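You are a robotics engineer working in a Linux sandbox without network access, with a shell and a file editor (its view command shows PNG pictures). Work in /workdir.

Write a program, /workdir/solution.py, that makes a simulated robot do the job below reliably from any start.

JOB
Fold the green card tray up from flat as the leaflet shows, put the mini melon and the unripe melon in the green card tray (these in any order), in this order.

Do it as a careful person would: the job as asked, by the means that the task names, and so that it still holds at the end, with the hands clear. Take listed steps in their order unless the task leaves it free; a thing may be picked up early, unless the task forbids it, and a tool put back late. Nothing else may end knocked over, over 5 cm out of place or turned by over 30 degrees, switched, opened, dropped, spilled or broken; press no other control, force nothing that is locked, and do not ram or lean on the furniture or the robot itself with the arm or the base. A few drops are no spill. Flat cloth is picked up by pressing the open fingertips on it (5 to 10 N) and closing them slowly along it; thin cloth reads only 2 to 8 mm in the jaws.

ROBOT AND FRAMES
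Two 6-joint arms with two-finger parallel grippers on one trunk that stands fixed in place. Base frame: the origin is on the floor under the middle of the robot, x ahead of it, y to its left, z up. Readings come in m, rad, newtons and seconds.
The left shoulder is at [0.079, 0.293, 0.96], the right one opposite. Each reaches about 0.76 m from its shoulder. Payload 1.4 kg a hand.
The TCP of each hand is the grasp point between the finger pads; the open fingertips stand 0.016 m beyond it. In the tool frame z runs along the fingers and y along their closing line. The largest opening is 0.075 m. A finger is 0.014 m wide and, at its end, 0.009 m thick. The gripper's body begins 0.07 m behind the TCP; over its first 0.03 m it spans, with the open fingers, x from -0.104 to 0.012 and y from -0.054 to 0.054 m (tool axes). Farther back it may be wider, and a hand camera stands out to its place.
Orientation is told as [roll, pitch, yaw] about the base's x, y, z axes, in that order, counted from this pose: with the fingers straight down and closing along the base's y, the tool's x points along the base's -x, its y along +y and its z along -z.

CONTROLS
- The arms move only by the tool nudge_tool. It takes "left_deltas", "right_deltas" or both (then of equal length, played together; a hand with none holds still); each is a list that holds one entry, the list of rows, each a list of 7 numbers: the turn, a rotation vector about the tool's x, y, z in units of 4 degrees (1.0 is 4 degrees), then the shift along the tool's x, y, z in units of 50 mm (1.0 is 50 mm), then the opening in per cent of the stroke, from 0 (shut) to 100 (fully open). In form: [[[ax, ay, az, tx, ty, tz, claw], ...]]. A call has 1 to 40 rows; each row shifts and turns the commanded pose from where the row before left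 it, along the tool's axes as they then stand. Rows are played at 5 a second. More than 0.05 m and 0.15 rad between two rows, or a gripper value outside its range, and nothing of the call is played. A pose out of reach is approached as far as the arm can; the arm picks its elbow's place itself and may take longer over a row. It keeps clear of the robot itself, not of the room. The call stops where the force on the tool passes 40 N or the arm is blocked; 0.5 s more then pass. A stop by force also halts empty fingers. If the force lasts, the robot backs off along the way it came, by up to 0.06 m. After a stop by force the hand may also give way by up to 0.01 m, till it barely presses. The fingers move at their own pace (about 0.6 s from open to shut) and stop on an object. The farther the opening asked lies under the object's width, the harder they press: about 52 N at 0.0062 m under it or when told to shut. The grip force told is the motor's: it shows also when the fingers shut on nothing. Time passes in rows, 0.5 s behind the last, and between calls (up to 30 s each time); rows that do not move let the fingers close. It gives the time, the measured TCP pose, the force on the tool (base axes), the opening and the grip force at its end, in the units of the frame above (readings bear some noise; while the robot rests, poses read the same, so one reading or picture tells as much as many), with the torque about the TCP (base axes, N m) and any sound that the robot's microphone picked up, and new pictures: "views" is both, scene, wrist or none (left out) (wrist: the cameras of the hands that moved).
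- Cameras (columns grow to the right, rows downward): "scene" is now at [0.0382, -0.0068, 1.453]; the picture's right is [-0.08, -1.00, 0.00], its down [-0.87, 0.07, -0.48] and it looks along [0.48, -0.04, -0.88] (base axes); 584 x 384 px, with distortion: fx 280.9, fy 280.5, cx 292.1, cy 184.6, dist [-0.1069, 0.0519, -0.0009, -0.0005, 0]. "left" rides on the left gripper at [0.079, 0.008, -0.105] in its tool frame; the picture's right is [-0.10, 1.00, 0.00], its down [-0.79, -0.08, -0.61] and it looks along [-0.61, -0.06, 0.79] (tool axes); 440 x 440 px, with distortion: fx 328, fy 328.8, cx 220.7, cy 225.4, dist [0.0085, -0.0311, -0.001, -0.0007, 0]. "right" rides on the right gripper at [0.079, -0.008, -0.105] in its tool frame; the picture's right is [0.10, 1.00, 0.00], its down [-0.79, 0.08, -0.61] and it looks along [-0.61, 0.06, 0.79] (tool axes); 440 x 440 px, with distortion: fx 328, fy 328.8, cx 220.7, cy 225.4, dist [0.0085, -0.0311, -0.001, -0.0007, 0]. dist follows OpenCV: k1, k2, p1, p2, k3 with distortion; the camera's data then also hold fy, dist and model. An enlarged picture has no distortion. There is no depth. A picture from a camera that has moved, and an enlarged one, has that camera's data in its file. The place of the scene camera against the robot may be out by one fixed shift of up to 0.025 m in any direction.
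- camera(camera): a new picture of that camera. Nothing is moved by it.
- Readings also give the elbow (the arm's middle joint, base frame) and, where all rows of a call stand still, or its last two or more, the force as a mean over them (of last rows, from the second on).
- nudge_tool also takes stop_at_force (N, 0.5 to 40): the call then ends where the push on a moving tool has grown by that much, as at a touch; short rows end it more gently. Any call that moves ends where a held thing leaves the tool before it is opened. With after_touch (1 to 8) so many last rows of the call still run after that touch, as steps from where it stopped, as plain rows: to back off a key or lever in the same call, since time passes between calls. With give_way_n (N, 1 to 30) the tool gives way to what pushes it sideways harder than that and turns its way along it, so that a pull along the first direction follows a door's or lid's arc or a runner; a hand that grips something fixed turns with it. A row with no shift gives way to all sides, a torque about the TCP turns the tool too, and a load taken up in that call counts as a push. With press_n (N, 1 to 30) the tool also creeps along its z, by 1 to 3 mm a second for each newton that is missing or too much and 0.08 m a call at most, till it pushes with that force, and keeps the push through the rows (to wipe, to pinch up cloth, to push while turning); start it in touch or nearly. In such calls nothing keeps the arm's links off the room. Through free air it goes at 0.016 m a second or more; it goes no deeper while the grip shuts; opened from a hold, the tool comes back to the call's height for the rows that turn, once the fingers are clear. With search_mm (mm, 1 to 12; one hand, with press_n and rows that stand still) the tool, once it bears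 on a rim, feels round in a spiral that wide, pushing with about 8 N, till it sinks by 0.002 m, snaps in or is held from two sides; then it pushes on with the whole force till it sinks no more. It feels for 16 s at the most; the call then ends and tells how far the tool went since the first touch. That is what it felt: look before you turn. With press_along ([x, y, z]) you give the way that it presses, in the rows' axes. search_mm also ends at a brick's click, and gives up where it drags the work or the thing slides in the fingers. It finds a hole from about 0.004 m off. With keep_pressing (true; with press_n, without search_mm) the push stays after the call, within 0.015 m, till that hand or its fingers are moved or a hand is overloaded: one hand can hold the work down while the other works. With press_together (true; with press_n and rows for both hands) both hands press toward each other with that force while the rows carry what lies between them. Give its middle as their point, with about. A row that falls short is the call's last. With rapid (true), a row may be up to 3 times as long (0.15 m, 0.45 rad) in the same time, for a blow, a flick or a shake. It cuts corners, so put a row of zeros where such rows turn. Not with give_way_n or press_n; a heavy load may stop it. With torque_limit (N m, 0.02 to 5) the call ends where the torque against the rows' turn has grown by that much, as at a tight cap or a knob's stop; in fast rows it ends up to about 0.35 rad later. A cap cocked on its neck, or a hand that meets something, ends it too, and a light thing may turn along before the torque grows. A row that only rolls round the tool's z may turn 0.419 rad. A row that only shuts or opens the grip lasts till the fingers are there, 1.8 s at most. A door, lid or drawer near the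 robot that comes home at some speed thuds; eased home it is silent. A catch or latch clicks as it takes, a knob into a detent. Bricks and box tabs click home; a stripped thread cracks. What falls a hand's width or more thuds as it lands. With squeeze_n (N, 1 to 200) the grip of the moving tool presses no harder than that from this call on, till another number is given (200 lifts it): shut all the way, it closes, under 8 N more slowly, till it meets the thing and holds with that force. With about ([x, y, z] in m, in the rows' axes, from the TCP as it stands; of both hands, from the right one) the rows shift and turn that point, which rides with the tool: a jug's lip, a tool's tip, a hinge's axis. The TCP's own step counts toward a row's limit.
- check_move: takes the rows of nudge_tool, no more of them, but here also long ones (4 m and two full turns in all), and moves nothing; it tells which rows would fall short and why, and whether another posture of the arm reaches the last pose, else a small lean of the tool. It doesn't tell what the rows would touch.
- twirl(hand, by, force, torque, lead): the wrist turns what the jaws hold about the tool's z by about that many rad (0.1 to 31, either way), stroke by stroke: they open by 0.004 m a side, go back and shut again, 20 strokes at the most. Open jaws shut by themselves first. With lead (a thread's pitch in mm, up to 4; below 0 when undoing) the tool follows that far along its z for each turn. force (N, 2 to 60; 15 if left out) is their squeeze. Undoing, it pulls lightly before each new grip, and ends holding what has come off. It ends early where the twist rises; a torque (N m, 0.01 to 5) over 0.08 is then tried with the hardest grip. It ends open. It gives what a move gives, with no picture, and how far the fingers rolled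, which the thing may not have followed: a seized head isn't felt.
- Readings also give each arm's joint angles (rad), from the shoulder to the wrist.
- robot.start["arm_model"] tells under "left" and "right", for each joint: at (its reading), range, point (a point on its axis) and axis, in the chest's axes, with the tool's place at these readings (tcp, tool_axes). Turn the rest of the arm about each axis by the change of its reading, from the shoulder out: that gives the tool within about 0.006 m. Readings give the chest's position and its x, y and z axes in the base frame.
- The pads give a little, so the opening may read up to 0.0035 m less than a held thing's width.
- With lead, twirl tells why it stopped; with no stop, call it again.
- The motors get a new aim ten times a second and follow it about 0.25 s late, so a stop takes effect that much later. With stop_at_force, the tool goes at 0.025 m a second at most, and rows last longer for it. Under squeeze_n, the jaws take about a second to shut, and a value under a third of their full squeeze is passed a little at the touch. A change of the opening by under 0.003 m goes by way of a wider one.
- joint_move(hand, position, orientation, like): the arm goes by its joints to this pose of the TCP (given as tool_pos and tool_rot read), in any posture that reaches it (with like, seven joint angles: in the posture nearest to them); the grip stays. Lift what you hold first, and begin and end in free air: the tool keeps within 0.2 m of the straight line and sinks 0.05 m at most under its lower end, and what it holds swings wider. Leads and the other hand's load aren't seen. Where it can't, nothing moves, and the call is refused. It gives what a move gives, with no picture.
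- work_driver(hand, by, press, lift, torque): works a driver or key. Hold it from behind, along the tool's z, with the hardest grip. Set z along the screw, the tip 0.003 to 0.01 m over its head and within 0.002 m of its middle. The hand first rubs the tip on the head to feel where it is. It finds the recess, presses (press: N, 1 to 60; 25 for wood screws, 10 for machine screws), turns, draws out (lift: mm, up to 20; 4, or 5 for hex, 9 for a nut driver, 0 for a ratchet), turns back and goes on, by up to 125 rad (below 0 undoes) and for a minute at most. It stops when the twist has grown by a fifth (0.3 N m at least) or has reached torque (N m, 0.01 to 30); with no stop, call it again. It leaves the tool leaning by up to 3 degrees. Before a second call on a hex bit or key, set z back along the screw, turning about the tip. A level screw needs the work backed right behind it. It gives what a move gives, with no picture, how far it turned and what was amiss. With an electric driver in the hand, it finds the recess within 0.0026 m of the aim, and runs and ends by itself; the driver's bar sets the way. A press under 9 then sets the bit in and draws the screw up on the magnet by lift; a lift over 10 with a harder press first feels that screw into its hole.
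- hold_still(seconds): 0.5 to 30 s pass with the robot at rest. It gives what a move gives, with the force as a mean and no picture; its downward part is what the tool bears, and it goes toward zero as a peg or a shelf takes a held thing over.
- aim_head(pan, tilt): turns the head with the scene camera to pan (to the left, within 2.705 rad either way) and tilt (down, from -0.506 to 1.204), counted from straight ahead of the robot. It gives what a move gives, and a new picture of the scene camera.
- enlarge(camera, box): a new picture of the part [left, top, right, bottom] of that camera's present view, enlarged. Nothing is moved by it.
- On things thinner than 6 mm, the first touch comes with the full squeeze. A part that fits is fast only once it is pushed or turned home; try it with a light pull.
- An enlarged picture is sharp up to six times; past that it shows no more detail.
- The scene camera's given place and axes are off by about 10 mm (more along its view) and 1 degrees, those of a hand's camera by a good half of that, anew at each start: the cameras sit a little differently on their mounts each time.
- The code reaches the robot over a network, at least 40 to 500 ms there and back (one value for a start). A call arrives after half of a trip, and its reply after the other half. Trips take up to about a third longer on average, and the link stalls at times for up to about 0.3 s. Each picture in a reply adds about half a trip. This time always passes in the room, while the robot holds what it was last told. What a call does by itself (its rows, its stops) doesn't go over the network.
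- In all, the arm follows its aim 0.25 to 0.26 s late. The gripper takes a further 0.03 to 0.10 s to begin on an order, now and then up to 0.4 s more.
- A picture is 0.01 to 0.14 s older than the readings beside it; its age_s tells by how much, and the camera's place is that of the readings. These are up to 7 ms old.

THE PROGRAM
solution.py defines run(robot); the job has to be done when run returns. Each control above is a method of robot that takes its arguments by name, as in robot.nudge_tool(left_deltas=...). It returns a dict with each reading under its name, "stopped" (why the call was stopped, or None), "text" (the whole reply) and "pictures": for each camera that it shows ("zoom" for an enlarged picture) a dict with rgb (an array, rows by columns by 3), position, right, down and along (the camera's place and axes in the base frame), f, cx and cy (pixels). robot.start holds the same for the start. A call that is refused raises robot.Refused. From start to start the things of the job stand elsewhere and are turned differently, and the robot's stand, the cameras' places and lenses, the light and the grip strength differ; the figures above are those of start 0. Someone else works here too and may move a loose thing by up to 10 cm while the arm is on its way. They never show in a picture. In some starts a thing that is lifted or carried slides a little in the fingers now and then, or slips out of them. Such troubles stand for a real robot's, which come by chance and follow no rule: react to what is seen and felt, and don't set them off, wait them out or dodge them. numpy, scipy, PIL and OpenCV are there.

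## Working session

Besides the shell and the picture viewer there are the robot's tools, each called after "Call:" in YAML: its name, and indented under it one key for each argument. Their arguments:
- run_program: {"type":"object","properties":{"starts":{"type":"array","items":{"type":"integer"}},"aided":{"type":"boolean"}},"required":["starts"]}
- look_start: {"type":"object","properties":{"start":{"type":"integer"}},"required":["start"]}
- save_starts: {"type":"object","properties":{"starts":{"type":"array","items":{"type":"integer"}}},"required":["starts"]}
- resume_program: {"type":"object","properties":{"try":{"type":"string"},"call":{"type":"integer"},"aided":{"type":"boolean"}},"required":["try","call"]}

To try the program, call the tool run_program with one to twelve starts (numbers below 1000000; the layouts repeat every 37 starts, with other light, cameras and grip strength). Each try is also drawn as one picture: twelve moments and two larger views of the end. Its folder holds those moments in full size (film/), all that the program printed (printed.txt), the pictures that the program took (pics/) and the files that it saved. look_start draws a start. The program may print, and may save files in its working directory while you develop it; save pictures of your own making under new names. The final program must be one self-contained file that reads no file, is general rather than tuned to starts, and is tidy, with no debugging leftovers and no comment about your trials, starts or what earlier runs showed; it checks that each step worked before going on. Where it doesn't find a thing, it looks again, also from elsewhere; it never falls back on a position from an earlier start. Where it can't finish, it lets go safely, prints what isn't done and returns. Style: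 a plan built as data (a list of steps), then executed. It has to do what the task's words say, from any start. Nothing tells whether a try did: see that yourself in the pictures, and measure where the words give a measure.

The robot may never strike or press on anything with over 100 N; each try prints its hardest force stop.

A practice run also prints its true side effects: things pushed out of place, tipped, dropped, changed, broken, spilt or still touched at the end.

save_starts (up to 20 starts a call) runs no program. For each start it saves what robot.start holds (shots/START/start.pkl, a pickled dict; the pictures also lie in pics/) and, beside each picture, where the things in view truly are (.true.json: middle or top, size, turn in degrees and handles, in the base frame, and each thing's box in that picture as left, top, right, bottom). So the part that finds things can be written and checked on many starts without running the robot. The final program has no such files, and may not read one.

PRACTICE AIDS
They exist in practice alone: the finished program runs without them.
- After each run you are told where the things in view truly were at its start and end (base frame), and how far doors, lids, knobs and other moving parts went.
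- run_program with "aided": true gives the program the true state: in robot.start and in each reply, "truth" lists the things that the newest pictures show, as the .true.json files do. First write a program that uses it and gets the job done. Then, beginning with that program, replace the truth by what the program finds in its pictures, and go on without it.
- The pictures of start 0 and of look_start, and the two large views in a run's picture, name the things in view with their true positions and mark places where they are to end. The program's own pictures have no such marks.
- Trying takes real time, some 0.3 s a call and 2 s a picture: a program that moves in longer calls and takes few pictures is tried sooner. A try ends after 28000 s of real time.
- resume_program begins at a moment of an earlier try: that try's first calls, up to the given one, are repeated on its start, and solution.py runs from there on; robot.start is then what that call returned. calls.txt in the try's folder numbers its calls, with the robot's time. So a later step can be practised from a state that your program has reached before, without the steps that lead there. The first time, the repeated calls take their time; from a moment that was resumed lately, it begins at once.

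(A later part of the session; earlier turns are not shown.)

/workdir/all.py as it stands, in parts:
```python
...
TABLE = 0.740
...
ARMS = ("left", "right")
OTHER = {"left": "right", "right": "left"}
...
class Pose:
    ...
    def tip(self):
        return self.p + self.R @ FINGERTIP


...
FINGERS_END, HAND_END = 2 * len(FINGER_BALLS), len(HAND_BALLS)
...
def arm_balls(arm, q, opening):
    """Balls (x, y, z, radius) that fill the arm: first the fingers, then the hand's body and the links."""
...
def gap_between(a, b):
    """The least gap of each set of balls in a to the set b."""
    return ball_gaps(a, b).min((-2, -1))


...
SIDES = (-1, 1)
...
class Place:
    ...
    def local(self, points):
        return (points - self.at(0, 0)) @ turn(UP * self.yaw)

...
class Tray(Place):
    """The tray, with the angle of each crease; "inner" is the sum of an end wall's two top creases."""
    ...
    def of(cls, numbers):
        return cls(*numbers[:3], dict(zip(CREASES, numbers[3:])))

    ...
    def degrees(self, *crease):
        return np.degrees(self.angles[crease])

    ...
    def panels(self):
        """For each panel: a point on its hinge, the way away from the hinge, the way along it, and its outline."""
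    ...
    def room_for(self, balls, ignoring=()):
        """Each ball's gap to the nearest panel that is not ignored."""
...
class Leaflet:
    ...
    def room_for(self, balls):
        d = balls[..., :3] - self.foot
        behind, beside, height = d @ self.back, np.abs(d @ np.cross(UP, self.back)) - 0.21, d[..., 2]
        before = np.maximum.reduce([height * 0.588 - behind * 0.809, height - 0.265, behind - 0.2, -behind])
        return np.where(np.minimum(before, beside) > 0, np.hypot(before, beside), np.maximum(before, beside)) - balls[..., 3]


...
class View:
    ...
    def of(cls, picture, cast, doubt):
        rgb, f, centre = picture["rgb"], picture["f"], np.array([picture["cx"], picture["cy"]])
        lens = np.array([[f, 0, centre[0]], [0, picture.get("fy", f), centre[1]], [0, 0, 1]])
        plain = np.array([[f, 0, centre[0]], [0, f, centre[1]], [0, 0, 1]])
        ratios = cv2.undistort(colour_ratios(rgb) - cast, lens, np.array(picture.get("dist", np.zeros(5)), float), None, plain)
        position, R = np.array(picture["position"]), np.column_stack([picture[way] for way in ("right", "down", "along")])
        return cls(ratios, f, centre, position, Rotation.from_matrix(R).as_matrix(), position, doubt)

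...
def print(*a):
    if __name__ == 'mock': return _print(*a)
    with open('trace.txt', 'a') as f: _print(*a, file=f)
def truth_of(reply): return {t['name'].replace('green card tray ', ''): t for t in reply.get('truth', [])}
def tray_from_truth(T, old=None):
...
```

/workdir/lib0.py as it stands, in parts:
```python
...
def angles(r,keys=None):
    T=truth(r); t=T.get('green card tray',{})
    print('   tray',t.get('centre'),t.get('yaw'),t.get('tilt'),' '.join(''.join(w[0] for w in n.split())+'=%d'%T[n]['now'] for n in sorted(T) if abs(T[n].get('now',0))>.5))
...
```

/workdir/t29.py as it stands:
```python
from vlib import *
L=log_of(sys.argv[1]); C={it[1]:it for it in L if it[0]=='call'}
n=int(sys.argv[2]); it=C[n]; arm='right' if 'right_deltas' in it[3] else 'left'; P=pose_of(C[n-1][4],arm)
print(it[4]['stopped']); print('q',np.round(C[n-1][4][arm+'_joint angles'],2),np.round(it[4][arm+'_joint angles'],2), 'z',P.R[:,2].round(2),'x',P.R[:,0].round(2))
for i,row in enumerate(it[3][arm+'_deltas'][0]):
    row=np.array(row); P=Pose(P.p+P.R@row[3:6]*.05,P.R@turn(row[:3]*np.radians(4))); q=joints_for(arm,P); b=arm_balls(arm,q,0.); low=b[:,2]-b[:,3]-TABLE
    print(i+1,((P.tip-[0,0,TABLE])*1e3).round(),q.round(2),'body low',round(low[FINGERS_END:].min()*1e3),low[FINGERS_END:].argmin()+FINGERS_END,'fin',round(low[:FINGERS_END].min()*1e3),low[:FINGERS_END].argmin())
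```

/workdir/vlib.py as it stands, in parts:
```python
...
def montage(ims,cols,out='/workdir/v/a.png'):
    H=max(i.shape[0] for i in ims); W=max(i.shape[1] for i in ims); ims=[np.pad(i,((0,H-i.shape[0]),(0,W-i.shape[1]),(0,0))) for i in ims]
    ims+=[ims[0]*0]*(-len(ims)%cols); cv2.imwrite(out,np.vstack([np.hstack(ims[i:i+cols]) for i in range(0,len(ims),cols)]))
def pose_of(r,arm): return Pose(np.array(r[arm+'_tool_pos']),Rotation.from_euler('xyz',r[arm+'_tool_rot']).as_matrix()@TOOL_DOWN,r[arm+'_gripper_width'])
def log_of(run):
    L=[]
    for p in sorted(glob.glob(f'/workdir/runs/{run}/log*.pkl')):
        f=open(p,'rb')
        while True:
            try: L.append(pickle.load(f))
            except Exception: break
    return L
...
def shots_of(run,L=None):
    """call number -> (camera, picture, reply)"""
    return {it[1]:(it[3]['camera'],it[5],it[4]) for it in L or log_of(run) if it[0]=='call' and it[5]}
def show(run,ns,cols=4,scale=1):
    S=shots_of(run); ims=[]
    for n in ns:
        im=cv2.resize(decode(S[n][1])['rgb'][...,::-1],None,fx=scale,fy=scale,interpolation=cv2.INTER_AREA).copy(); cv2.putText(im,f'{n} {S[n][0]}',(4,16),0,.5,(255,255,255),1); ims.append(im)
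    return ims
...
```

```bash
cd /workdir && python3 t29.py 054_start72 586; python3 t29.py 054_start72 603;  python3 t29.py 054_start72 584; python3 - <<'E'
from vlib import *
for it in log_of('054_start72'):
    if it[0]=='call' and it[1] in (585,602):
        for t in it[4].get('truth',[]): print({k:v for k,v in t.items() if k!='box'})
E
```

```text
None
q [-0.01  1.15  0.    0.83  0.62  1.53  1.77] [-0.01  1.28  0.    0.61  0.68  1.52  1.78] z [ 0.51  0.03 -0.86] x [0.16 0.98 0.14]
1 [ 709. -253.   69.] [-0.    1.16  0.82  0.63  1.53  1.77] body low 107 22 fin 65 11
2 [ 714. -252.   61.] [-0.    1.21  0.76  0.64  1.53  1.77] body low 99 22 fin 57 11
3 [ 718. -252.   53.] [-0.    1.25  0.7   0.65  1.53  1.77] body low 91 22 fin 49 11
4 [ 723. -252.   45.] [-0.    1.31  0.62  0.67  1.53  1.77] body low 83 22 fin 41 11
None
q [-0.    1.14  0.    0.86  0.61  1.53  1.77] [-0.01  1.3   0.    0.54  0.7   1.5   1.77] z [ 0.51  0.04 -0.86] x [0.16 0.98 0.13]
1 [ 709. -253.   68.] [-0.    1.17  0.8   0.64  1.53  1.77] body low 107 22 fin 64 11
2 [ 713. -252.   60.] [-0.    1.21  0.75  0.65  1.53  1.77] body low 99 22 fin 56 11
3 [ 718. -252.   52.] [-0.    1.26  0.68  0.67  1.53  1.77] body low 91 22 fin 48 11
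4 [ 723. -252.   44.] [-0.    1.31  0.61  0.69  1.53  1.77] body low 83 22 fin 40 11
None
q [-0.01  1.06  0.    0.91  0.64  1.53  1.77] [-0.01  1.15  0.    0.83  0.62  1.53  1.77] z [ 0.51  0.03 -0.86] x [0.16 0.98 0.13]
1 [ 694. -258.   93.] [-0.01  1.04  0.95  0.62  1.53  1.77] body low 132 22 fin 89 11
2 [ 698. -257.   85.] [-0.01  1.08  0.91  0.62  1.53  1.77] body low 124 22 fin 81 11
3 [ 703. -257.   77.] [-0.01  1.11  0.87  0.62  1.53  1.77] body low 116 22 fin 73 11
4 [ 708. -257.   70.] [-0.01  1.15  0.83  0.63  1.53  1.77] body low 109 22 fin 66 11
{'name': 'green card tray', 'centre': [0.361, 0.008, 0.741], 'size': [0.246, 0.138, 0.003], 'yaw': -75.0, 'tilt': 0, 'foot_top_z': [0.74, 0.743]}
{'name': 'mini melon', 'centre': [0.382, -0.043, 0.77], 'size': [0.079, 0.054, 0.054], 'yaw': -63.0, 'tilt': 24, 'foot_top_z': [0.735, 0.805]}
{'name': 'green card tray inside', 'top': [0.365, 0.009, 0.743], 'size': [0.202, 0.111], 'yaw': -75.0}
{'name': 'unripe melon', 'centre': [0.71, -0.252, 0.772], 'size': [0.079, 0.054, 0.054], 'yaw': 80.0, 'tilt': 78, 'foot_top_z': [0.74, 0.804]}
{'name': 'melon rest', 'centre': [0.696, -0.248, 0.744], 'size': [0.1, 0.172, 0.009], 'yaw': -100.0, 'tilt': 0, 'foot_top_z': [0.74, 0.749]}
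{'name': 'green card tray right outer wall', 'centre': [0.392, -0.112, 0.773], 'moves': 'turns', 'axis': [-0.97, -0.25, 0.0], 'pivot': [0.392, -0.111, 0.741], 'now': 89.6, 'shut_open': [90.0, 0.0]}
{'name': 'green card tray right wall top', 'centre': [0.391, -0.108, 0.805], 'moves': 'turns', 'axis': [-0.97, -0.25, 0.0], 'pivot': [0.392, -0.112, 0.804], 'now': 84.9, 'shut_open': [90.0, 0.0]}
{'name': 'green card tray right inner wall', 'centre': [0.39, -0.105, 0.774], 'handles': [[0.39, -0.104, 0.751]], 'moves': 'turns', 'axis': [-0.97, -0.25, 0.0], 'pivot': [0.391, -0.105, 0.805], 'now': 94.4, 'shut_open': [90.0, 0.0]}
{'name': 'green card tray back wall', 'centre': [0.428, 0.025, 0.773], 'moves': 'turns', 'axis': [0.25, -0.97, 0.0], 'pivot': [0.428, 0.025, 0.741], 'now': 89.9, 'shut_open': [90.0, 0.0]}
{'name': 'green card tray left wall top', 'centre': [0.331, 0.124, 0.805], 'moves': 'turns', 'axis': [0.97, 0.25, 0.0], 'pivot': [0.33, 0.128, 0.804], 'now': 89.0, 'shut_open': [90.0, 0.0]}
{'name': 'green card tray left outer wall', 'centre': [0.33, 0.128, 0.773], 'moves': 'turns', 'axis': [0.97, 0.25, 0.0], 'pivot': [0.33, 0.127, 0.741], 'now': 89.6, 'shut_open': [90.0, 0.0]}
{'name': 'green card tray left inner wall', 'centre': [0.332, 0.121, 0.774], 'handles': [[0.332, 0.12, 0.75]], 'moves': 'turns', 'axis': [0.97, 0.25, 0.0], 'pivot': [0.332, 0.121, 0.805], 'now': 90.4, 'shut_open': [90.0, 0.0]}
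{'name': 'green card tray left front ear', 'centre': [0.294, 0.115, 0.772], 'handles': [[0.319, 0.121, 0.768]], 'moves': 'turns', 'axis': [0.0, 0.0, -1.0], 'pivot': [0.264, 0.107, 0.774], 'now': 89.6, 'shut_open': [90.0, 0.0]}
{'name': 'green card tray', 'centre': [0.361, 0.008, 0.741], 'size': [0.246, 0.138, 0.003], 'yaw': -75.0, 'tilt': 0, 'foot_top_z': [0.74, 0.743]}
{'name': 'mini melon', 'centre': [0.382, -0.043, 0.77], 'size': [0.079, 0.054, 0.054], 'yaw': -63.0, 'tilt': 24, 'foot_top_z': [0.735, 0.805]}
{'name': 'green card tray inside', 'top': [0.365, 0.009, 0.743], 'size': [0.202, 0.111], 'yaw': -75.0}
{'name': 'unripe melon', 'centre': [0.71, -0.252, 0.772], 'size': [0.079, 0.054, 0.054], 'yaw': 80.0, 'tilt': 79, 'foot_top_z': [0.74, 0.804]}
{'name': 'melon rest', 'centre': [0.696, -0.248, 0.744], 'size': [0.1, 0.172, 0.009], 'yaw': -100.0, 'tilt': 0, 'foot_top_z': [0.74, 0.749]}
{'name': 'green card tray right outer wall', 'centre': [0.392, -0.112, 0.773], 'moves': 'turns', 'axis': [-0.97, -0.25, 0.0], 'pivot': [0.392, -0.111, 0.741], 'now': 89.6, 'shut_open': [90.0, 0.0]}
{'name': 'green card tray right wall top', 'centre': [0.391, -0.108, 0.805], 'moves': 'turns', 'axis': [-0.97, -0.25, 0.0], 'pivot': [0.392, -0.112, 0.804], 'now': 84.9, 'shut_open': [90.0, 0.0]}
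{'name': 'green card tray right inner wall', 'centre': [0.39, -0.105, 0.774], 'handles': [[0.39, -0.104, 0.751]], 'moves': 'turns', 'axis': [-0.97, -0.25, 0.0], 'pivot': [0.391, -0.105, 0.805], 'now': 94.4, 'shut_open': [90.0, 0.0]}
{'name': 'green card tray back wall', 'centre': [0.428, 0.025, 0.773], 'moves': 'turns', 'axis': [0.25, -0.97, 0.0], 'pivot': [0.428, 0.025, 0.741], 'now': 89.9, 'shut_open': [90.0, 0.0]}
{'name': 'green card tray left wall top', 'centre': [0.331, 0.124, 0.805], 'moves': 'turns', 'axis': [0.97, 0.25, 0.0], 'pivot': [0.33, 0.128, 0.804], 'now': 89.0, 'shut_open': [90.0, 0.0]}
{'name': 'green card tray left outer wall', 'centre': [0.33, 0.128, 0.773], 'moves': 'turns', 'axis': [0.97, 0.25, 0.0], 'pivot': [0.33, 0.127, 0.741], 'now': 89.6, 'shut_open': [90.0, 0.0]}
{'name': 'green card tray left back ear', 'centre': [0.368, 0.134, 0.772], 'handles': [[0.343, 0.128, 0.768]], 'moves': 'turns', 'axis': [0.0, 0.0, 1.0], 'pivot': [0.398, 0.141, 0.774], 'now': 89.6, 'shut_open': [90.0, 0.0]}
{'name': 'green card tray left inner wall', 'centre': [0.332, 0.121, 0.774], 'handles': [[0.332, 0.12, 0.75]], 'moves': 'turns', 'axis': [0.97, 0.25, 0.0], 'pivot': [0.332, 0.121, 0.805], 'now': 90.4, 'shut_open': [90.0, 0.0]}
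{'name': 'green card tray left front ear', 'centre': [0.294, 0.115, 0.772], 'handles': [[0.319, 0.121, 0.768]], 'moves': 'turns', 'axis': [0.0, 0.0, -1.0], 'pivot': [0.264, 0.107, 0.774], 'now': 89.6, 'shut_open': [90.0, 0.0]}
```

```bash
cd /workdir && cat mock.py; cat t31.py; cat t21.py
```

```text
"""Kinematic smoke test: python3 mock.py START [-v].  Strokes are assumed to work, the eyes are faked (-e: real eyes on the start pictures)."""
import os; os.environ['OMP_NUM_THREADS']=os.environ['OPENBLAS_NUM_THREADS']='1'
import sys, json, pickle, time, io, contextlib, numpy as np
G = {'__name__': 'mock'}; import types; sys.modules['mock'] = types.ModuleType('mock'); exec(compile(open('/workdir/sol_full.py' if '-m' not in sys.argv else '/workdir/solution.py').read(), 'solution.py', 'exec'), G); globals().update({k: v for k, v in G.items() if not k.startswith('__') and k != 'print'})
class Refused(Exception): pass
class Robot:
    Refused = Refused
    def __init__(s, N):
        s.start = pickle.load(open(f'/workdir/shots/{N}/start.pkl', 'rb')); s.clock = 0; s.calls = 0; s.N = N; s.least = 0; s.heard = ''
        s.things = {t['name'].replace('green card tray ', ''): t for c in ('scene', 'left', 'right') for t in json.load(open(f'/workdir/shots/{N}/pics/000_{c}.true.json'))['things']}
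        s.P = {a: Pose(np.array(s.start[a+'_tool_pos']), Rotation.from_euler('xyz', s.start[a+'_tool_rot']).as_matrix() @ TOOL_DOWN, .075) for a in ARMS}
    def reply(s, stopped=None, **k):
        s.calls += 1; r = dict(stopped=stopped, text='', clock=s.clock, heard=s.heard, **k); s.heard = ''
        for a, P in s.P.items():
            P = P.shifted(UP * max(0, TABLE - P.tip[2]))
            q = joints_for(a, P)
            if joint_room(q) < -0.03:
                far = 0
                while np.isnan(q).any(): P = P.shifted(-.002 * unit(P.p - ARM_BASE[a])); q = joints_for(a, P); far += 2
                print('   MOCK out of range', a, far or q.round(2))
            r.update({a+'_tool_pos': list(P.p), a+'_tool_rot': list(Rotation.from_matrix(P.R @ TOOL_DOWN).as_euler('xyz')), a+'_gripper_width': max(P.opening, s.least),
                      a+'_joint angles': list(np.insert(q, 2, 0)), a+'_wrist_force': [0, 0, 3000 * max(0, TABLE - s.P[a].tip[2]) + 9 * (s.least > 0 and P.p[2] < TABLE + .036)], a+'_finger_force': 0})
        return r
    def nudge_tool(s, squeeze_n=None, **k):
        s.clock += .7
        if squeeze_n: s.least = .053 * (squeeze_n == MELON_SQUEEZE)
        for a in ARMS:
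            for row in k.get(a+'_deltas', [[]])[0]:
                row = np.array(row); P = s.P[a]; s.clock += .2
                assert len(k[a+'_deltas'][0]) <= 40 and length(row[3:6]) <= 1 and length(row[:3])*np.radians(4) <= .15 and np.isfinite(row).all(), row
                s.P[a] = P = Pose(P.p + P.R @ row[3:6]*.05, P.R @ turn(row[:3]*np.radians(4)), row[6]*.00075)
        return s.reply()
    def joint_move(s, hand, position, **k): s.clock += 1; s.P[hand] = Pose(np.array(position), s.P[hand].R, s.P[hand].opening); return s.reply()
    def hold_still(s, seconds): s.clock += seconds; return s.reply()
    def camera(s, camera): return s.reply(pictures={camera: s.start['pictures'][camera]})
    def enlarge(s, camera, box): return s.reply(pictures={'zoom': s.start['pictures'][camera]})
class MockJob(DevJob):
    def __init__(s, robot):
        DevJob.__init__(s, robot); T = robot.things; e = s.eyes
        s.true = {k: Melon(np.array(T[k]['centre']), np.radians(T[k]['yaw'])) for k in MELONS}
        if '-e' in sys.argv: return
        e.hand = e.scene = lambda *a: e.whole_scene
        V = replace(e.whole_scene, error=np.zeros(6))
        e.calibrate = lambda arms, hands: Sighting(tray_from_truth(T), [V]*7, np.full(7, 99), np.full(7, 99))
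        e.sight = lambda tray, arms, *a: Sighting(tray, [V]*(1+len(arms)), np.full(1, 99), np.full(1, 99))
        G['find_leaflet'] = lambda *a: Leaflet(*pickle.load(open('/workdir/leaf.pkl', 'rb'))[robot.N % 37])
        G['find_melons'] = lambda *a: {k: (m, 1) for k, m in s.true.items() if not (s.held and s.held.name == k)}
    def note(s, tag, arm):
        if tag == 'rolled': k = s.step.melon; s.true[k] = s.true[k].shifted(s.way_to_roll(k) * .034); print('MOCK roll', s.step.name[9], s.rig.reply['clock'] // 1)
        if tag == 'pressed': s.rig.clicks += 2
        if tag.startswith('laid'): s.true[s.held.name] = Melon(s.rig.pose(arm).p + s.rig.pose(arm).R @ s.held.offset + UP * .014, np.arctan2(*s.rig.pose(arm).R[1::-1, 0]))
        DevJob.note(s, tag, arm)
    def begin(s, step): s.step = step; DevJob.begin(s, step)
    def get_set(s, step):
        stroke = step.stroke(s.tray); s.costs.append(plan_hold(step.hold(s.tray, stroke.trays), stroke, s.obstacles())[0]); return DevJob.get_set(s, step)
    costs = []
G['JOB'] = MockJob; G['pushing'] = lambda arm, pose, force: pose
def one(N):
    R = Robot(N); out = io.StringIO(); t0 = time.process_time(); MockJob.costs = []
    with contextlib.redirect_stdout(out):
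        try: G['run'](R)
        except Exception: import traceback; print('Trouble', traceback.format_exc()[-700:].replace('\n', '\nTrouble '))
    text = out.getvalue(); t = tray_from_truth(R.things)
    if '-v' not in sys.argv: text = ' ; '.join(dict.fromkeys(l.replace('Trouble in trying to', '!')[:150].split('drag ')[-1] for l in text.split('\n') if any(w in l for w in ('Trouble', 'Stopped', 'MOCK', 'drag'))))
    return f"{N} {fmt(t)[:18]} {R.clock:.0f}s cpu {time.process_time()-t0:.0f} costs {' '.join(f'{c:.0f}' for c in MockJob.costs)} {text}"
if __name__ == '__main__':
    from multiprocessing import Pool
    Ns = [int(a) for a in sys.argv[1:] if a[0] != '-'] or range(37)
    for line in Pool(2).imap(one, Ns): print(line, flush=True)
import sys; sys.argv=['mock.py']; exec(open('mock.py').read().split("if __name__")[0])
R=Robot(13); job=MockJob(R); job.survey()
(lift_near, fold_near), (lift_far, fold_far) = (wall_steps(side, job.inland) for side in SIDES)
for x,y,a in [(0.357,0.027,-78),(0.327,0.057,-78),(0.345,0.056,-73),(0.33,0.087,-68),(0.345,0.07,-68),(0.372,0.0,-78),(0.36,0.04,-73)]:
    t=Tray(x,y,np.radians(a)).folded({('wall',1):np.radians(86),('ear',1,1):-.2,('ear',-1,1):-.2})
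    job.tray=Tray(0.267,0.087,np.radians(-58),t.angles)
    out=[]
    for st,tt in ((lift_near,t),(fold_near[0],t.folded({('wall',-1):.3}))):
        s=st.stroke(tt); c,h=plan_hold(st.hold(tt,s.trays),s,job.obstacles())
        out+= [round(c,1), h and (h.arm, (tt.local(h.path[0].point+h.shift)*1e3).round()[:2]), [(a,len(P),P.cost[:1].round(1), P and (tt.local(P.path[0].point+P.shift[0])*1e3).round()[:1]) for a in ARMS if (P:=Postures(a,s,job.obstacles()))]]
    print(x,y,a,job.may_stand(t),round(room_by_plate(t.folded({('wall',-1):np.radians(50)}).corners()).min(),3),*out)
import re,glob,numpy as np
rows=[]
for f in sorted(glob.glob('runs/05[0-9]*/trace.txt')):
    for st in open(f).read().split('== '):
        m=re.match(r'#(\d+) \d+s (fold|crease) the (near|far)',st)
        p=re.search(r'posture (\w) at \[([^]]*)\] z\(([^,]*),([^)]*)\) x(\S+)',st)
        if not(m and p): continue
        s=1 if m[3]=='far' else -1
        P=re.findall(r'pushed (-\d )?\w \[([^]]*)\] F\[([^]]*)\] w\S+ \S+ W(-?\d+),(-?\d+)',st); see=re.search(r'SEE \w \S+ W(-?\d+),(-?\d+)',st)
        roll=(float(p[5])-90*s)%360; roll=min(roll,360-roll)
        g=lambda t:[round(float(x)) for x in t.split()]
        rows.append((round(roll),f[5:8]+f[14:-10],m[3][0],p[1],f'back{-s*float(p[4]):+.2f} side{abs(float(p[3])):.2f}',*[f"{x[0]}v{g(x[1])[1]*s} h{g(x[1])[2]} F{g(x[2])[1]*s},{g(x[2])[2]} W{x[3+(s>0)]}" for x in P],'|',see[1+(s>0)] if see else ''))
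for r in sorted(rows): print(*r)
```

```bash
cd /workdir && python3 tr.py 054 75,47,69 '.' 'turn in' | cut -c1-420
```

```text
--- 75
survey (.437,.162,-92) W1,-2 [+1 E0,-1] share .92 10mm scene [1 -8 -1 13 -15 -28] mounts {'l': [-5.0, -4.0, -6.0], 'r': [-3.0, 1.0, -2.0]}; melons m [.644 -.132 .779] off [-4 -5 7] -1 u [.56 -.189 .783] off [-8 -4 11] -2; leaflet [.63 .173] 1 False
#23 32s lift far W; hold [47 -27] l at [25 128 -1] z(.13,.10) x-1; at edge -4 dz -2 True l [27 141 -2] F[-1 5 8] w.1; lifted l [27 116 39] F[2 10 -3] w.1 (.430,.161,-91) W0,37 ; SEE l (.437,.162,-92) W4,13 [-1 E0,-1] [+1 E0,-2] W-+4
#47 drag to (.467,.132,-92) W; aim l W-+4; SEE l (.457,.139,-92) W4,13 [-1 E0,-1] s.94W off 7mm W-+4
#64 drag to (.397,.169,-92) W; SEE l (.431,.152,-92) W3,12 [-1 E0,-1] [+1 E0,0] s.93W off 8mm
#77 drag to (.461,.122,-92) W; SEE l (.455,.133,-91) W2,12 [-1 E0,-2] [+1 E0,1] s.93W off 10mm
#90 265s lift near W; hold [-42 26] r at [21 -140 3] z(-.25,-.10) x-1; SHORT call 107 .9s for 4 rows; !! right hand did not get down to its place; SEE l (.454,.135,-91) W1,10 [-1 E0,-2] [+1 E-1,0 O0 I-3(t0)] W+-4
#118 drag to (.394,.135,-91) W; SEE l (.413,.128,-91) W1,11 [-1 E-1,-1 O0 I-3(t0)] [+1 E-1,0 O0 I-3(t0)] s.91W off 8mm
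#131 drag to (.473,.158,-91) W; SEE l (.463,.151,-91) W1,10 [-1 E-1,-2 O1 I-3(t0)] [+1 E-1,0 O0 I-3(t0)] s.94W off 8mm
#144 drag to (.463,.121,-91) W; SEE l (.460,.125,-92) W2,11 [-1 E-1,-1 O1 I-3(t0)] [+1 E-1,1 O0 I-3(t0)] s.92W off 8mm
#157 413s lift near W; hold [2 26] r at [76 -140 1] z(-.13,-.10) x-1; at edge 5 dz 2 True r [79 -144 7] F[4 -9 -0] w.2; lifted r [68 -89 52] F[4 -4 0] w.2 (.458,.121,-89) W0,14 ; SEE r (.461,.122,-90) W6,13 [-1 E0,-2 O3 I-2(t-0)] [+1 E-1,1 O0 I-3(t-0)] W-+6
#181 449s lift near W; !! right hand did not get where it was sent; SEE l (.464,.120,-89) W3,11 [-1 E0,-1 O2 I-3(t-0)] [+1 E-2,0 O1 I-3(t-0)]
#194 476s lift near W; hold [-43 26] r at [22 -140 1] z(-.25,-.10) x-1; SHORT call 210 .9s for 5 rows; !! right hand did not get down to its place; SEE l (.463,.120,-90) W3,10 [-1 E-1,-2 O1 I-3(t-0)] [+1 E-2,-1 O1 I-4(t-0)]
#220 520s lift near W; hold [-43 26] r at [22 -140 1] z(-.25,-.10) x-1; SHORT call 234 .9s for 5 rows; !! right hand did not get down to its place; SEE l (.463,.119,-90) W2,10 [-1 E-1,-2 O1 I-3(t-0)] [+1 E-2,-1 O1 I-4(t-0)]
#244 562s lift near W; hold [-44 25] r at [22 -140 1] z(-.25,-.10) x-1; SHORT call 260 .9s for 5 rows; !! right hand did not get down to its place; SEE l (.463,.117,-90) W2,10 [-1 E-1,-3 O0 I-3(t-0)] [+1 E-2,-1 O1 I-4(t-0)] ; Stopped: could not lift near W Not done: raise Ws; turn ears in; close right end; close left end; bring tray within reach; put melons in tray.
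--- 47
survey (.458,.219,-101) W1,-4 [-1 E2,0] [+1 E-1,-2] share .92 6mm W+-4 scene [-1 8 -3 -16 -13 21] mounts {'l': [-8.0, 1.0, 4.0], 'r': [2.0, 2.0, 1.0]}; melons m [.442 -.287 .771] off [-4 2 -1] 1 u [.506 -.211 .772] off [-3 2 -0] -1; leaflet [.794 .282] 8 False
#23 drag to (.398,.129,-101) ; aim l W+-4; SEE l (.415,.148,-101) W1,-4 [-1 E2,0] [+1 E-1,-2] s.87W off 5mm W+-4
#36 104s lift far W; aim r W+-5; aim l W+-4; hold [87 -26] l at [77 135 -2] z(.13,.10) x-1; at edge 2 dz -1 True l [79 142 -2] F[-2 2 6] w.0; lifted l [79 128 39] F[-1 13 -1] w.0 (.423,.149,-101) W0,39 ; SEE l (.420,.150,-101) W2,13 [+1 E-1,-2]
#62 drag to (.390,.090,-101) ; SEE l (.392,.094,-101) W2,13 [-1 E1,2] [+1 E-1,-2] s.89W off 5mm
#79 190s lift near W; hold [44 -3] l at [-1 -128 -2] z(.25,-.10) x1; at edge 4 dz -8 False l [-2 -133 -4] F[-1 -6 -4] w.1; lifted l [3 -72 45] F[-0 -1 1] w.1 (.398,.093,-102) W1,14 ; SEE l (.393,.094,-102) W22,13 [-1 E2,1 O2 I0(t-0)] [+1 E-1,-2 O2 I-2(t0)] W-+21
#105 235s fold near W; aim l W-+20; hold [42 -2] l at [-36 -126 3] z(.19,.23) x-2; pushed l [-40 -29 56] F[0 -2 1] w.0 (.397,.094,-102) W1,14 ; pushed -1 l [-42 -32 11] F[-0 -1 2] w.0 (.397,.094,-102) W1,14 ; SEE l (.391,.094,-102) W26,13 [-1 E-1,0 O3 I0(t-0)] [+1 E-3,-2 O2 I-2(t0)] W-+25
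#123 292s fold near W; aim l s.87W off 5mm W-+10 W+-4; MOVED tray is not as it was l [-31 -134 162] F[-2 2 0] w74.9
#128 324s fold near W; aim l W-+9 W+-4; hold [43 -2] l at [-34 -128 -2] z(.19,.23) x-3; pushed l [-37 -27 57] F[0 -2 -0] w.0 (.396,.095,-102) W2,14 ; pushed -1 l [-41 -30 10] F[1 -2 0] w.0 (.395,.095,-102) W2,14 ; SEE l (.391,.096,-102) W22,10 [-1 E-2,0 O2 I-2(t-0)] [+1 E-8,-2 O3 I-2(t-0)] W-+21 W+-4 E+--8
#151 385s fold near W; aim l W-+21 W+-4 E+--8; hold [44 -2] l at [-35 -125 3] z(.19,.23) x-2; pushed l [-39 -26 57] F[0 -3 2] w.0 (.395,.096,-102) W2,14 ; pushed -1 l [-42 -31 10] F[-0 -2 1] w.0 (.395,.096,-102) W2,14 ; SEE l (.390,.097,-102) W23,10 [-1 E-3,-1 O2 I-2(t-0)] [+1 E-7,-2 O3 I-2(t-0)] W-+21 W+-4 E+--7
#169 442s fold near W; aim l s.74W off 5mm W-+9 E+--7; hold [43 -2] l at [-34 -128 -2] z(.19,.23) x-3; pushed l [-37 -28 57] F[0 -4 1] w.0 (.394,.096,-102) W2,14 ; pushed -1 l [-41 -31 10] F[1 -1 2] w.0 (.394,.096,-102) W2,14 ; SEE l (.388,.097,-102) W29,16 [-1 E-2,-1 O3 I-2(t-0)] [+1 E-4,-1 O3 I-2(t-0)] W-+27 E+--4; Stopped: could not fold near W Not done: raise Ws; turn ears in; close right end; close left end; bri
--- 69
survey (.468,.198,-106) W1,-2 [+1 E-1,-2] share .91 9mm scene [-2 6 8 -19 -11 -5] mounts {'l': [-6.0, 1.0, .0], 'r': [-11.0, -1.0, 6.0]}; melons m [.46 -.305 .771] off [1 -5 -1] 0 u [.509 -.217 .772] off [2 -3 -0] -0; leaflet [.706 .249] 7 False
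#23 drag to (.408,.108,-106) ; SEE l (.419,.125,-106) W1,-2 [+1 E-1,-2] s.83W off 6mm
#36 105s lift far W; hold [86 -13] l at [81 129 0] z(.25,.10) x-2; at edge -2 dz 1 True l [85 140 3] F[-2 10 7] w.0; lifted l [84 118 42] F[1 13 -3] w.0 (.415,.129,-105) W0,37 ; SEE l (.420,.125,-106) W2,12 [-1 E1,1 O2 I1(t-0)] [+1 E-1,-2]
#61 drag to (.390,.065,-106) ; SEE l (.393,.075,-107) W3,12 [-1 E2,1] [+1 E-1,-2 O2 I-1(t-0)] s.85W off 6mm
#78 190s lift near W; hold [44 24] l at [29 -138 -0] z(.13,-.10) x1; at edge 3 dz -6 False l [27 -144 -2] F[0 -8 -1] w.0; lifted l [27 -123 41] F[-3 -11 2] w.0 (.389,.078,-106) W49,13 ; SEE l (.392,.077,-107) W22,12 [-1 E3,2] [+1 E-1,-2 O2 I-1(t-0)]
#105 236s fold near W; hold [44 24] l at [3 -132 5] z(.19,.23) x-3; pushed l [1 -61 49] F[-1 -4 -2] w.0 (.389,.079,-106) W114,13 ; pushed -4 l [3 -41 29] F[-4 -4 16] w.0 (.389,.079,-106) W146,13 [-1 E-24,0] [+1 E-24,0]; SEE l (.393,.079,-107) W87,10 [-1 E-12,0] [+1 E0,-2 O2 I-1(t-0)] E+-+13
#120 264s fold far W; aim l E+-+13; aim r E+-+13; hold [4 -27] r at [66 129 -4] z(-.37,-.09) x-88; pushed r [68 45 43] F[-4 8 -1] w.2 (.388,.079,-106) W87,122 [-1 E-13,0] [+1 E-13,0]; pushed -5 r [68 33 31] F[5 9 19] w.2 (.388,.079,-106) W87,138 [-1 E-13,-5] [+1 E-13,-5]; SEE r (.390,.076,-107) W88,81 [-1 E-12,-1 O3 I1(t-0)] [+1 E0,-1 O4 I0(t-0)] E+-+13 O++4
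#148 338s crease far W again; aim r E+-+13 O++4; hold [4 -26] r at [66 79 41] z(-.37,-.09) x-88; pushed r [71 36 33] F[2 9 11] w.0 (.388,.078,-106) W87,137 [-1 E-13,-4] [+1 E-13,-4]; pushed -5 r [71 34 29] F[10 8 24] w.0 (.388,.078,-106) W87,138 [-1 E-13,-7] [+1 E-13,-7]; SEE r (.389,.076,-107) W88,82 [-1 E-12,-1 O3 I0(t-0)] [+1 E0,-2 O5 I0(t-0)] E+-+13 O++5; SEE l (.389,.075,-107) W88,82 [-1 E-1,-1 O3 I0(t-0)] [+1 E
```

```bash
cd /workdir && python3 t21.py | grep -E ' 05[14]' | grep -v 'W[0-9] ' | cut -c1-130
```

```text
85 05446 n r back+0.22 side0.36 v46 h48 F8,0 W117 -1 v21 h18 F5,13 W158 | 94
85 05474 n r back+0.22 side0.36 v49 h46 F9,3 W112 -3 v29 h28 F10,19 W141 | 84
87 05121 n r back+0.23 side0.19 v34 h30 F6,13 W140 -4 v33 h28 F8,16 W142 | 84
87 05137 n r back+0.23 side0.19 | 41
87 05137 n r back+0.23 side0.19 | 45
87 05137 n r back+0.23 side0.19 | 46
87 05137 n r back+0.23 side0.19 | 47
87 05142 n r back+0.23 side0.19 v73 h41 F14,27 W92 -5 v73 h41 F14,27 W92 | 91
87 05145 n r back+0.23 side0.19 v35 h32 F8,12 W140 -2 v32 h25 F8,17 W148 | 89
87 05148 n r back+0.23 side0.19 v37 h36 F9,10 W140 -2 v34 h29 F7,17 W148 | 88
87 05151 n r back+0.23 side0.19 v39 h32 F6,12 W141 -3 v36 h27 F4,16 W146 | 86
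87 05156 n l back+0.23 side0.19 v37 h31 F3,11 W140 -2 v33 h25 F7,18 W149 | 92
87 05439 n r back+0.23 side0.19 v53 h44 F10,0 W115 -3 v32 h20 F9,18 W149 | 88
87 05459 n r back+0.23 side0.19 v55 h43 F10,1 W115 -3 v33 h21 F8,17 W149 | 88
87 05469 n l back+0.23 side0.19 v61 h49 F4,-2 W114 -4 v41 h29 F4,16 W146 | 87
87 05488 n r back+0.23 side0.19 v58 h52 F8,2 W114 -1 v34 h24 F7,22 W151 | 88
88 05141 n r back+0.23 side0.19 v37 h34 F7,13 W141 -3 v34 h28 F6,16 W148 | 89
120 05150 n r back+0.22 side0.36 v42 h34 F7,10 W140 -2 v38 h26 F8,17 W147 | 87
120 05472 n r back+0.22 side0.36 v53 h49 F9,3 W114 -1 v31 h24 F6,20 W149 | 88
121 05479 n r back+0.23 side0.19 v53 h57 F8,2 W113 -3 v30 h34 F6,16 W148 | 88
124 05138 n r back+0.22 side0.36 v40 h40 F7,12 W142 -3 v37 h34 F6,17 W148 | 90
125 05143 n r back+0.22 side0.36 v36 h44 F5,12 W141 -2 v32 h36 F8,16 W151 | 92
125 05150 f l back+0.22 side0.36 v30 h31 F5,11 W139 -1 v24 h22 F4,19 W152 | 93
125 05464 n r back+0.22 side0.36 v46 h52 F7,2 W118 -5 v29 h34 F8,16 W144 | 85
125 05474 f l back+0.22 side0.36 v60 h43 F7,-1 W116 -3 v40 h23 F6,18 W149 | 90
125 05479 f l back+0.22 side0.36 v54 h44 F5,2 W112 -4 v31 h25 F6,16 W145 | 87
152 05151 f l back+0.09 side0.37 v30 h31 F5,12 W141 -2 v26 h25 F3,18 W149 | 93
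152 05459 f l back+0.09 side0.37 v49 h45 F7,1 W118 -3 v30 h27 F4,17 W148 | 93
175 05121 f l back+0.22 side0.36 v37 h37 F7,12 W141 -2 v33 h31 F6,18 W148 | 93
175 05145 f l back+0.22 side0.36 v36 h34 F7,10 W140 -2 v33 h28 F7,16 W148 | 91
175 05446 f l back+0.22 side0.36 v59 h53 F7,0 W117 -4 v38 h34 F11,16 W148 | 91
175 05464 f l back+0.22 side0.36 v55 h51 F5,1 W113 -5 v33 h32 F9,18 W145 | 88
175 05472 f l back+0.22 side0.36 v47 h46 F7,1 W115 -4 v25 h26 F8,17 W148 | 92
175 05488 f l back+0.22 side0.36 v34 h38 F7,7 W133 -4 v30 h33 F13,27 W136 | 100
177 05141 f l back+0.23 side0.19 v37 h30 F6,12 W140 -3 v33 h25 F8,18 W148 | 90
177 05148 f l back+0.23 side0.19 v30 h26 F8,14 W142 -3 v26 h20 F9,16 W150 | 117
177 05173 f l back+0.23 side0.19 v37 h30 F7,11 W141 -1 v32 h20 F6,15 W156 | 96
177 05173 n r back+0.23 side0.19 v35 h30 F6,14 W144 -1 v29 h17 F5,12 W160 | 96
177 05488 f l back+0.23 side0.19 v58 h29 F11,2 W108 | 84
178 05138 f l back+0.09 side0.37 v53 h23 F8,7 W111 -1 v57 h12 F8,5 W111 | 68
178 05138 f l back+0.09 side0.37 v53 h24 F10,4 W112 -1 v57 h11 F8,6 W112 | 68
178 05138 f l back+0.09 side0.37 v53 h26 F9,7 W111 -1 v57 h14 F9,7 W111 | 67
178 05138 f l back+0.09 side0.37 v55 h21 F8,4 W107 -1 v59 h9 F7,4 W107 | 109
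178 05439 f l back+0.09 side0.37 v49 h44 F8,0 W123 -3 v32 h26 F6,18 W149 | 94
178 05469 f r back+0.09 side0.37 v36 h33 F9,11 W137 -5 v34 h29 F8,24 W138 | 82
178 05469 f r back+0.09 side0.37 v45 h43 F8,-1 W122 -5 v33 h31 F9,19 W138 | 81
178 05488 f l back+0.09 side0.37 v50 h42 F7,1 W115 -1 v46 h18 F7,15 W133 | 80
179 05143 f l back+0.10 side0.20 v33 h34 F6,22 W136 -5 v33 h34 F6,22 W136 | 79
179 05143 f l back+0.10 side0.20 v33 h35 F9,24 W136 -5 v33 h35 F9,24 W136 | 79
179 05143 f l back-0.05 side0.37 v38 h31 F7,8 W134 -1 v44 h22 F4,10 W134 | 77
179 05156 f r back-0.05 side0.37 v36 h35 F7,12 W138 -2 v34 h30 F7,18 W144 | 88
```

```bash
cd /workdir && python3 - <<'E'
from vlib import *
ims=[]
for run,lo,hi in (('054_start69',136,146),('054_start69',156,166),('054_start88',164,178),('054_start88',186,198),('054_start39',100,190)):
    S=shots_of(run); ns=[n for n in S if lo<=n<=hi and S[n][0]!='scene' and pose_of(S[n][2],S[n][0]).tip[2]<TABLE+.04]
    print(run,ns); ims+=show(run,ns[-1:],scale=1)
montage(ims,3)
E
```

```text
054_start69 [143]
054_start69 [157]
054_start88 [173]
054_start88 [188]
054_start39 [114, 159]
```

View /workdir/v/a.png

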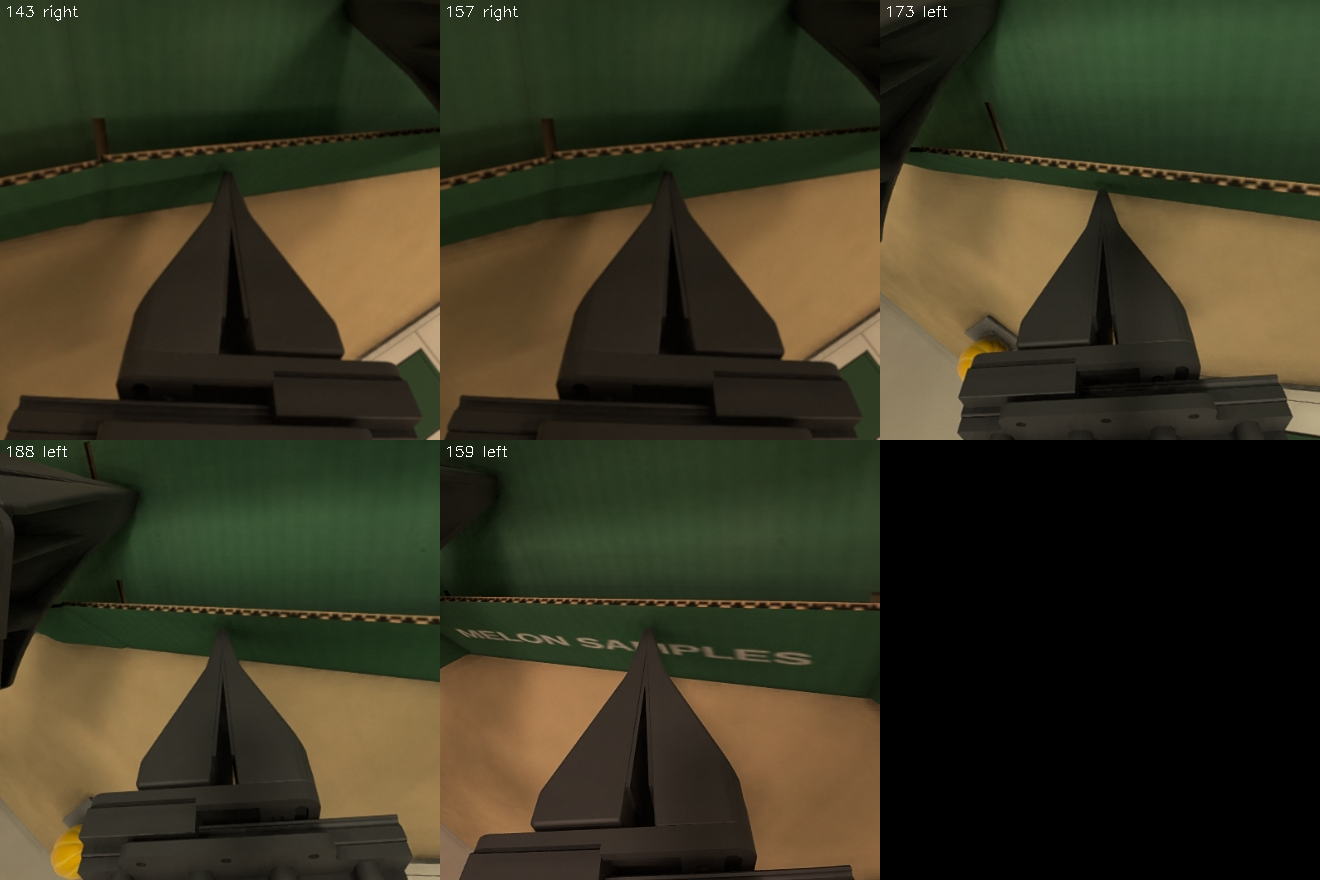

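```bash
cd /workdir && cat > t36.py <<'E'
from vlib import *
import re
for d in sorted(glob.glob('runs/05[14]_start*')):
    run=d[5:]; L=log_of(run); est=None; true=None; out=[]
    for it in L:
        if it[0]=='sight': est=Tray.of(it[9])
        if it[0]=='call':
            r=it[4]
            if it[5] and (T:=truth_of(r)) and (true or 'green card tray' in T): true=tray_from_truth(T,true)
            if it[2]=='hold_still' and true and est:
                side=max(SIDES,key=lambda s:true.angles['wall',s])
                if true.degrees('wall',side)<105: continue
                t=replace(est,angles=true.angles)
                arm=min(ARMS,key=lambda a:pose_of(r,a).tip[2]); P=pose_of(r,arm)
                b=arm_balls(arm,np.delete(r[arm+'_joint angles'],2),0.)[:HAND_END]
                g=t.room_for(b,[n for n in t.panels() if n not in (('wall',side),('ear',1,side),('ear',-1,side))])
                o=OTHER[arm]; Q=pose_of(r,o); bo=arm_balls(o,np.delete(r[o+'_joint angles'],2),0.)
                go=t.room_for(bo,['floor',('wall',side),('ear',1,side),('ear',-1,side)]); gw=t.room_for(bo[:HAND_END],[n for n in t.panels() if n not in (('wall',side),('ear',1,side),('ear',-1,side))])
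                print(run[:3],run[9:],'nf'[side>0],f"W{true.degrees('wall',side):.0f} holder gap {g.min()*1e3:.0f} ball {g.argmin()} F{r[arm+'_wrist_force'][2]:.0f} | arms {gap_between(arm_balls(arm,np.delete(r[arm+'_joint angles'],2),0.),bo)*1e3:.0f} | pusher-other {go.min()*1e3:.0f} own {gw.min()*1e3:.0f} b{gw.argmin()} u{t.local(Q.tip)[0]*1e3:.0f} holdu {t.local(P.tip)[0]*1e3:.0f} Fz{r[o+'_wrist_force'][2]:.0f}")
E
python3 t36.py | sort -k4,4 | head -70
```

```text
051 38 f W107 holder gap 15 ball 10 F24 | arms 58 | pusher-other 37 own -8 b13 u-70 holdu -4 Fz4
051 51 f W108 holder gap 22 ball 32 F21 | arms 53 | pusher-other 35 own -6 b12 u-122 holdu 81 Fz5
051 38 f W111 holder gap 13 ball 9 F25 | arms 52 | pusher-other 42 own -7 b12 u-66 holdu -5 Fz6
051 38 f W111 holder gap 14 ball 9 F23 | arms 54 | pusher-other 39 own -8 b2 u-67 holdu -4 Fz6
051 38 f W112 holder gap 13 ball 9 F24 | arms 53 | pusher-other 40 own -8 b2 u-66 holdu -4 Fz5
054 88 f W133 holder gap 4 ball 8 F24 | arms 29 | pusher-other 55 own -8 b11 u46 holdu 83 Fz14
051 43 f W134 holder gap 8 ball 8 F24 | arms 55 | pusher-other 46 own -8 b11 u4 holdu 80 Fz10
051 43 f W136 holder gap 7 ball 8 F24 | arms 50 | pusher-other 85 own -6 b0 u-3 holdu 83 Fz24
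051 43 f W136 holder gap 8 ball 8 F24 | arms 50 | pusher-other 84 own -6 b0 u-3 holdu 83 Fz24
054 88 f W136 holder gap 4 ball 8 F24 | arms 44 | pusher-other 86 own -8 b11 u34 holdu 84 Fz26
054 69 f W138 holder gap 7 ball 19 F25 | arms 50 | pusher-other 50 own -8 b11 u68 holdu 4 Fz18
054 69 f W138 holder gap 7 ball 19 F26 | arms 52 | pusher-other 47 own -8 b11 u71 holdu 4 Fz24
054 74 n W141 holder gap 33 ball 14 F24 | arms 34 | pusher-other 28 own -7 b11 u101 holdu 46 Fz18
051 21 n W142 holder gap 39 ball 13 F24 | arms 40 | pusher-other 32 own -7 b0 u96 holdu 47 Fz16
051 56 f W144 holder gap 11 ball 18 F25 | arms 43 | pusher-other 52 own -5 b11 u65 holdu 2 Fz16
054 64 n W144 holder gap 27 ball 14 F24 | arms 39 | pusher-other 90 own -5 b0 u32 holdu 83 Fz11
054 64 f W145 holder gap 10 ball 7 F25 | arms 43 | pusher-other 47 own -1 b0 u-73 holdu -5 Fz10
054 79 f W145 holder gap 30 ball 3 F26 | arms 45 | pusher-other 90 own -7 b11 u30 holdu 80 Fz12
051 51 n W146 holder gap 37 ball 13 F23 | arms 51 | pusher-other 46 own -3 b0 u62 holdu 1 Fz14
054 69 n W146 holder gap 38 ball 2 F24 | arms 41 | pusher-other 69 own 1 b11 u2 holdu 44 Fz13
051 50 n W147 holder gap 8 ball 18 F25 | arms 41 | pusher-other 38 own -2 b0 u33 holdu -89 Fz13
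051 21 f W148 holder gap 15 ball 7 F25 | arms 45 | pusher-other 86 own -3 b0 u-1 holdu 42 Fz11
051 38 n W148 holder gap 33 ball 14 F25 | arms 42 | pusher-other 33 own 5 b11 u96 holdu 53 Fz12
051 41 f W148 holder gap 11 ball 7 F25 | arms 35 | pusher-other 75 own -4 b0 u-37 holdu 43 Fz10
051 41 n W148 holder gap 35 ball 13 F25 | arms 45 | pusher-other 48 own -2 b0 u62 holdu 2 Fz13
051 45 f W148 holder gap 10 ball 7 F25 | arms 48 | pusher-other 42 own -4 b0 u-75 holdu -2 Fz11
051 45 n W148 holder gap 11 ball 13 F25 | arms 40 | pusher-other 43 own -5 b0 u68 holdu 2 Fz16
051 48 n W148 holder gap 36 ball 13 F24 | arms 56 | pusher-other 47 own -1 b0 u70 holdu 2 Fz16
054 46 f W148 holder gap 8 ball 7 F24 | arms 46 | pusher-other 49 own 4 b0 u-72 holdu -3 Fz11
054 59 f W148 holder gap 5 ball 7 F24 | arms 54 | pusher-other 58 own -7 b0 u-36 holdu 43 Fz10
054 72 f W148 holder gap 10 ball 7 F25 | arms 39 | pusher-other 44 own -8 b0 u-72 holdu -2 Fz11
054 79 n W148 holder gap 15 ball 18 F24 | arms 37 | pusher-other 82 own 1 b0 u-36 holdu 44 Fz11
051 51 f W149 holder gap 10 ball 10 F24 | arms 32 | pusher-other 57 own -8 b0 u34 holdu 80 Fz10
051 56 n W149 holder gap 33 ball 1 F24 | arms 62 | pusher-other 49 own -8 b11 u-38 holdu 46 Fz10
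054 39 f W149 holder gap 5 ball 7 F24 | arms 61 | pusher-other 66 own -6 b0 u-38 holdu 42 Fz9
054 39 n W149 holder gap 35 ball 13 F23 | arms 52 | pusher-other 37 own -7 b0 u73 holdu 1 Fz14
054 59 n W149 holder gap 35 ball 12 F24 | arms 54 | pusher-other 39 own -7 b0 u71 holdu 2 Fz13
054 72 n W149 holder gap 34 ball 13 F26 | arms 40 | pusher-other 34 own -8 b0 u27 holdu -1 Fz18
054 74 f W149 holder gap 12 ball 7 F25 | arms 54 | pusher-other 72 own -2 b11 u-42 holdu 43 Fz10
051 48 f W150 holder gap 12 ball 7 F26 | arms 29 | pusher-other 71 own -7 b11 u-38 holdu 41 Fz9
051 43 n W151 holder gap 4 ball 14 F25 | arms 32 | pusher-other 37 own 5 b11 u89 holdu 6 Fz10
054 88 n W151 holder gap 34 ball 12 F24 | arms 49 | pusher-other 43 own -2 b0 u62 holdu 2 Fz22
051 50 f W152 holder gap 26 ball 6 F25 | arms 39 | pusher-other 85 own -8 b0 u32 holdu 81 Fz11
051 73 f W156 holder gap 12 ball 10 F23 | arms 35 | pusher-other 81 own -5 b0 u34 holdu 84 Fz10
054 46 n W158 holder gap 26 ball 12 F25 | arms 27 | pusher-other 36 own -7 b0 u-3 holdu -47 Fz12
051 73 n W160 holder gap 14 ball 17 F26 | arms 36 | pusher-other 71 own -4 b11 u-38 holdu 45 Fz13
```

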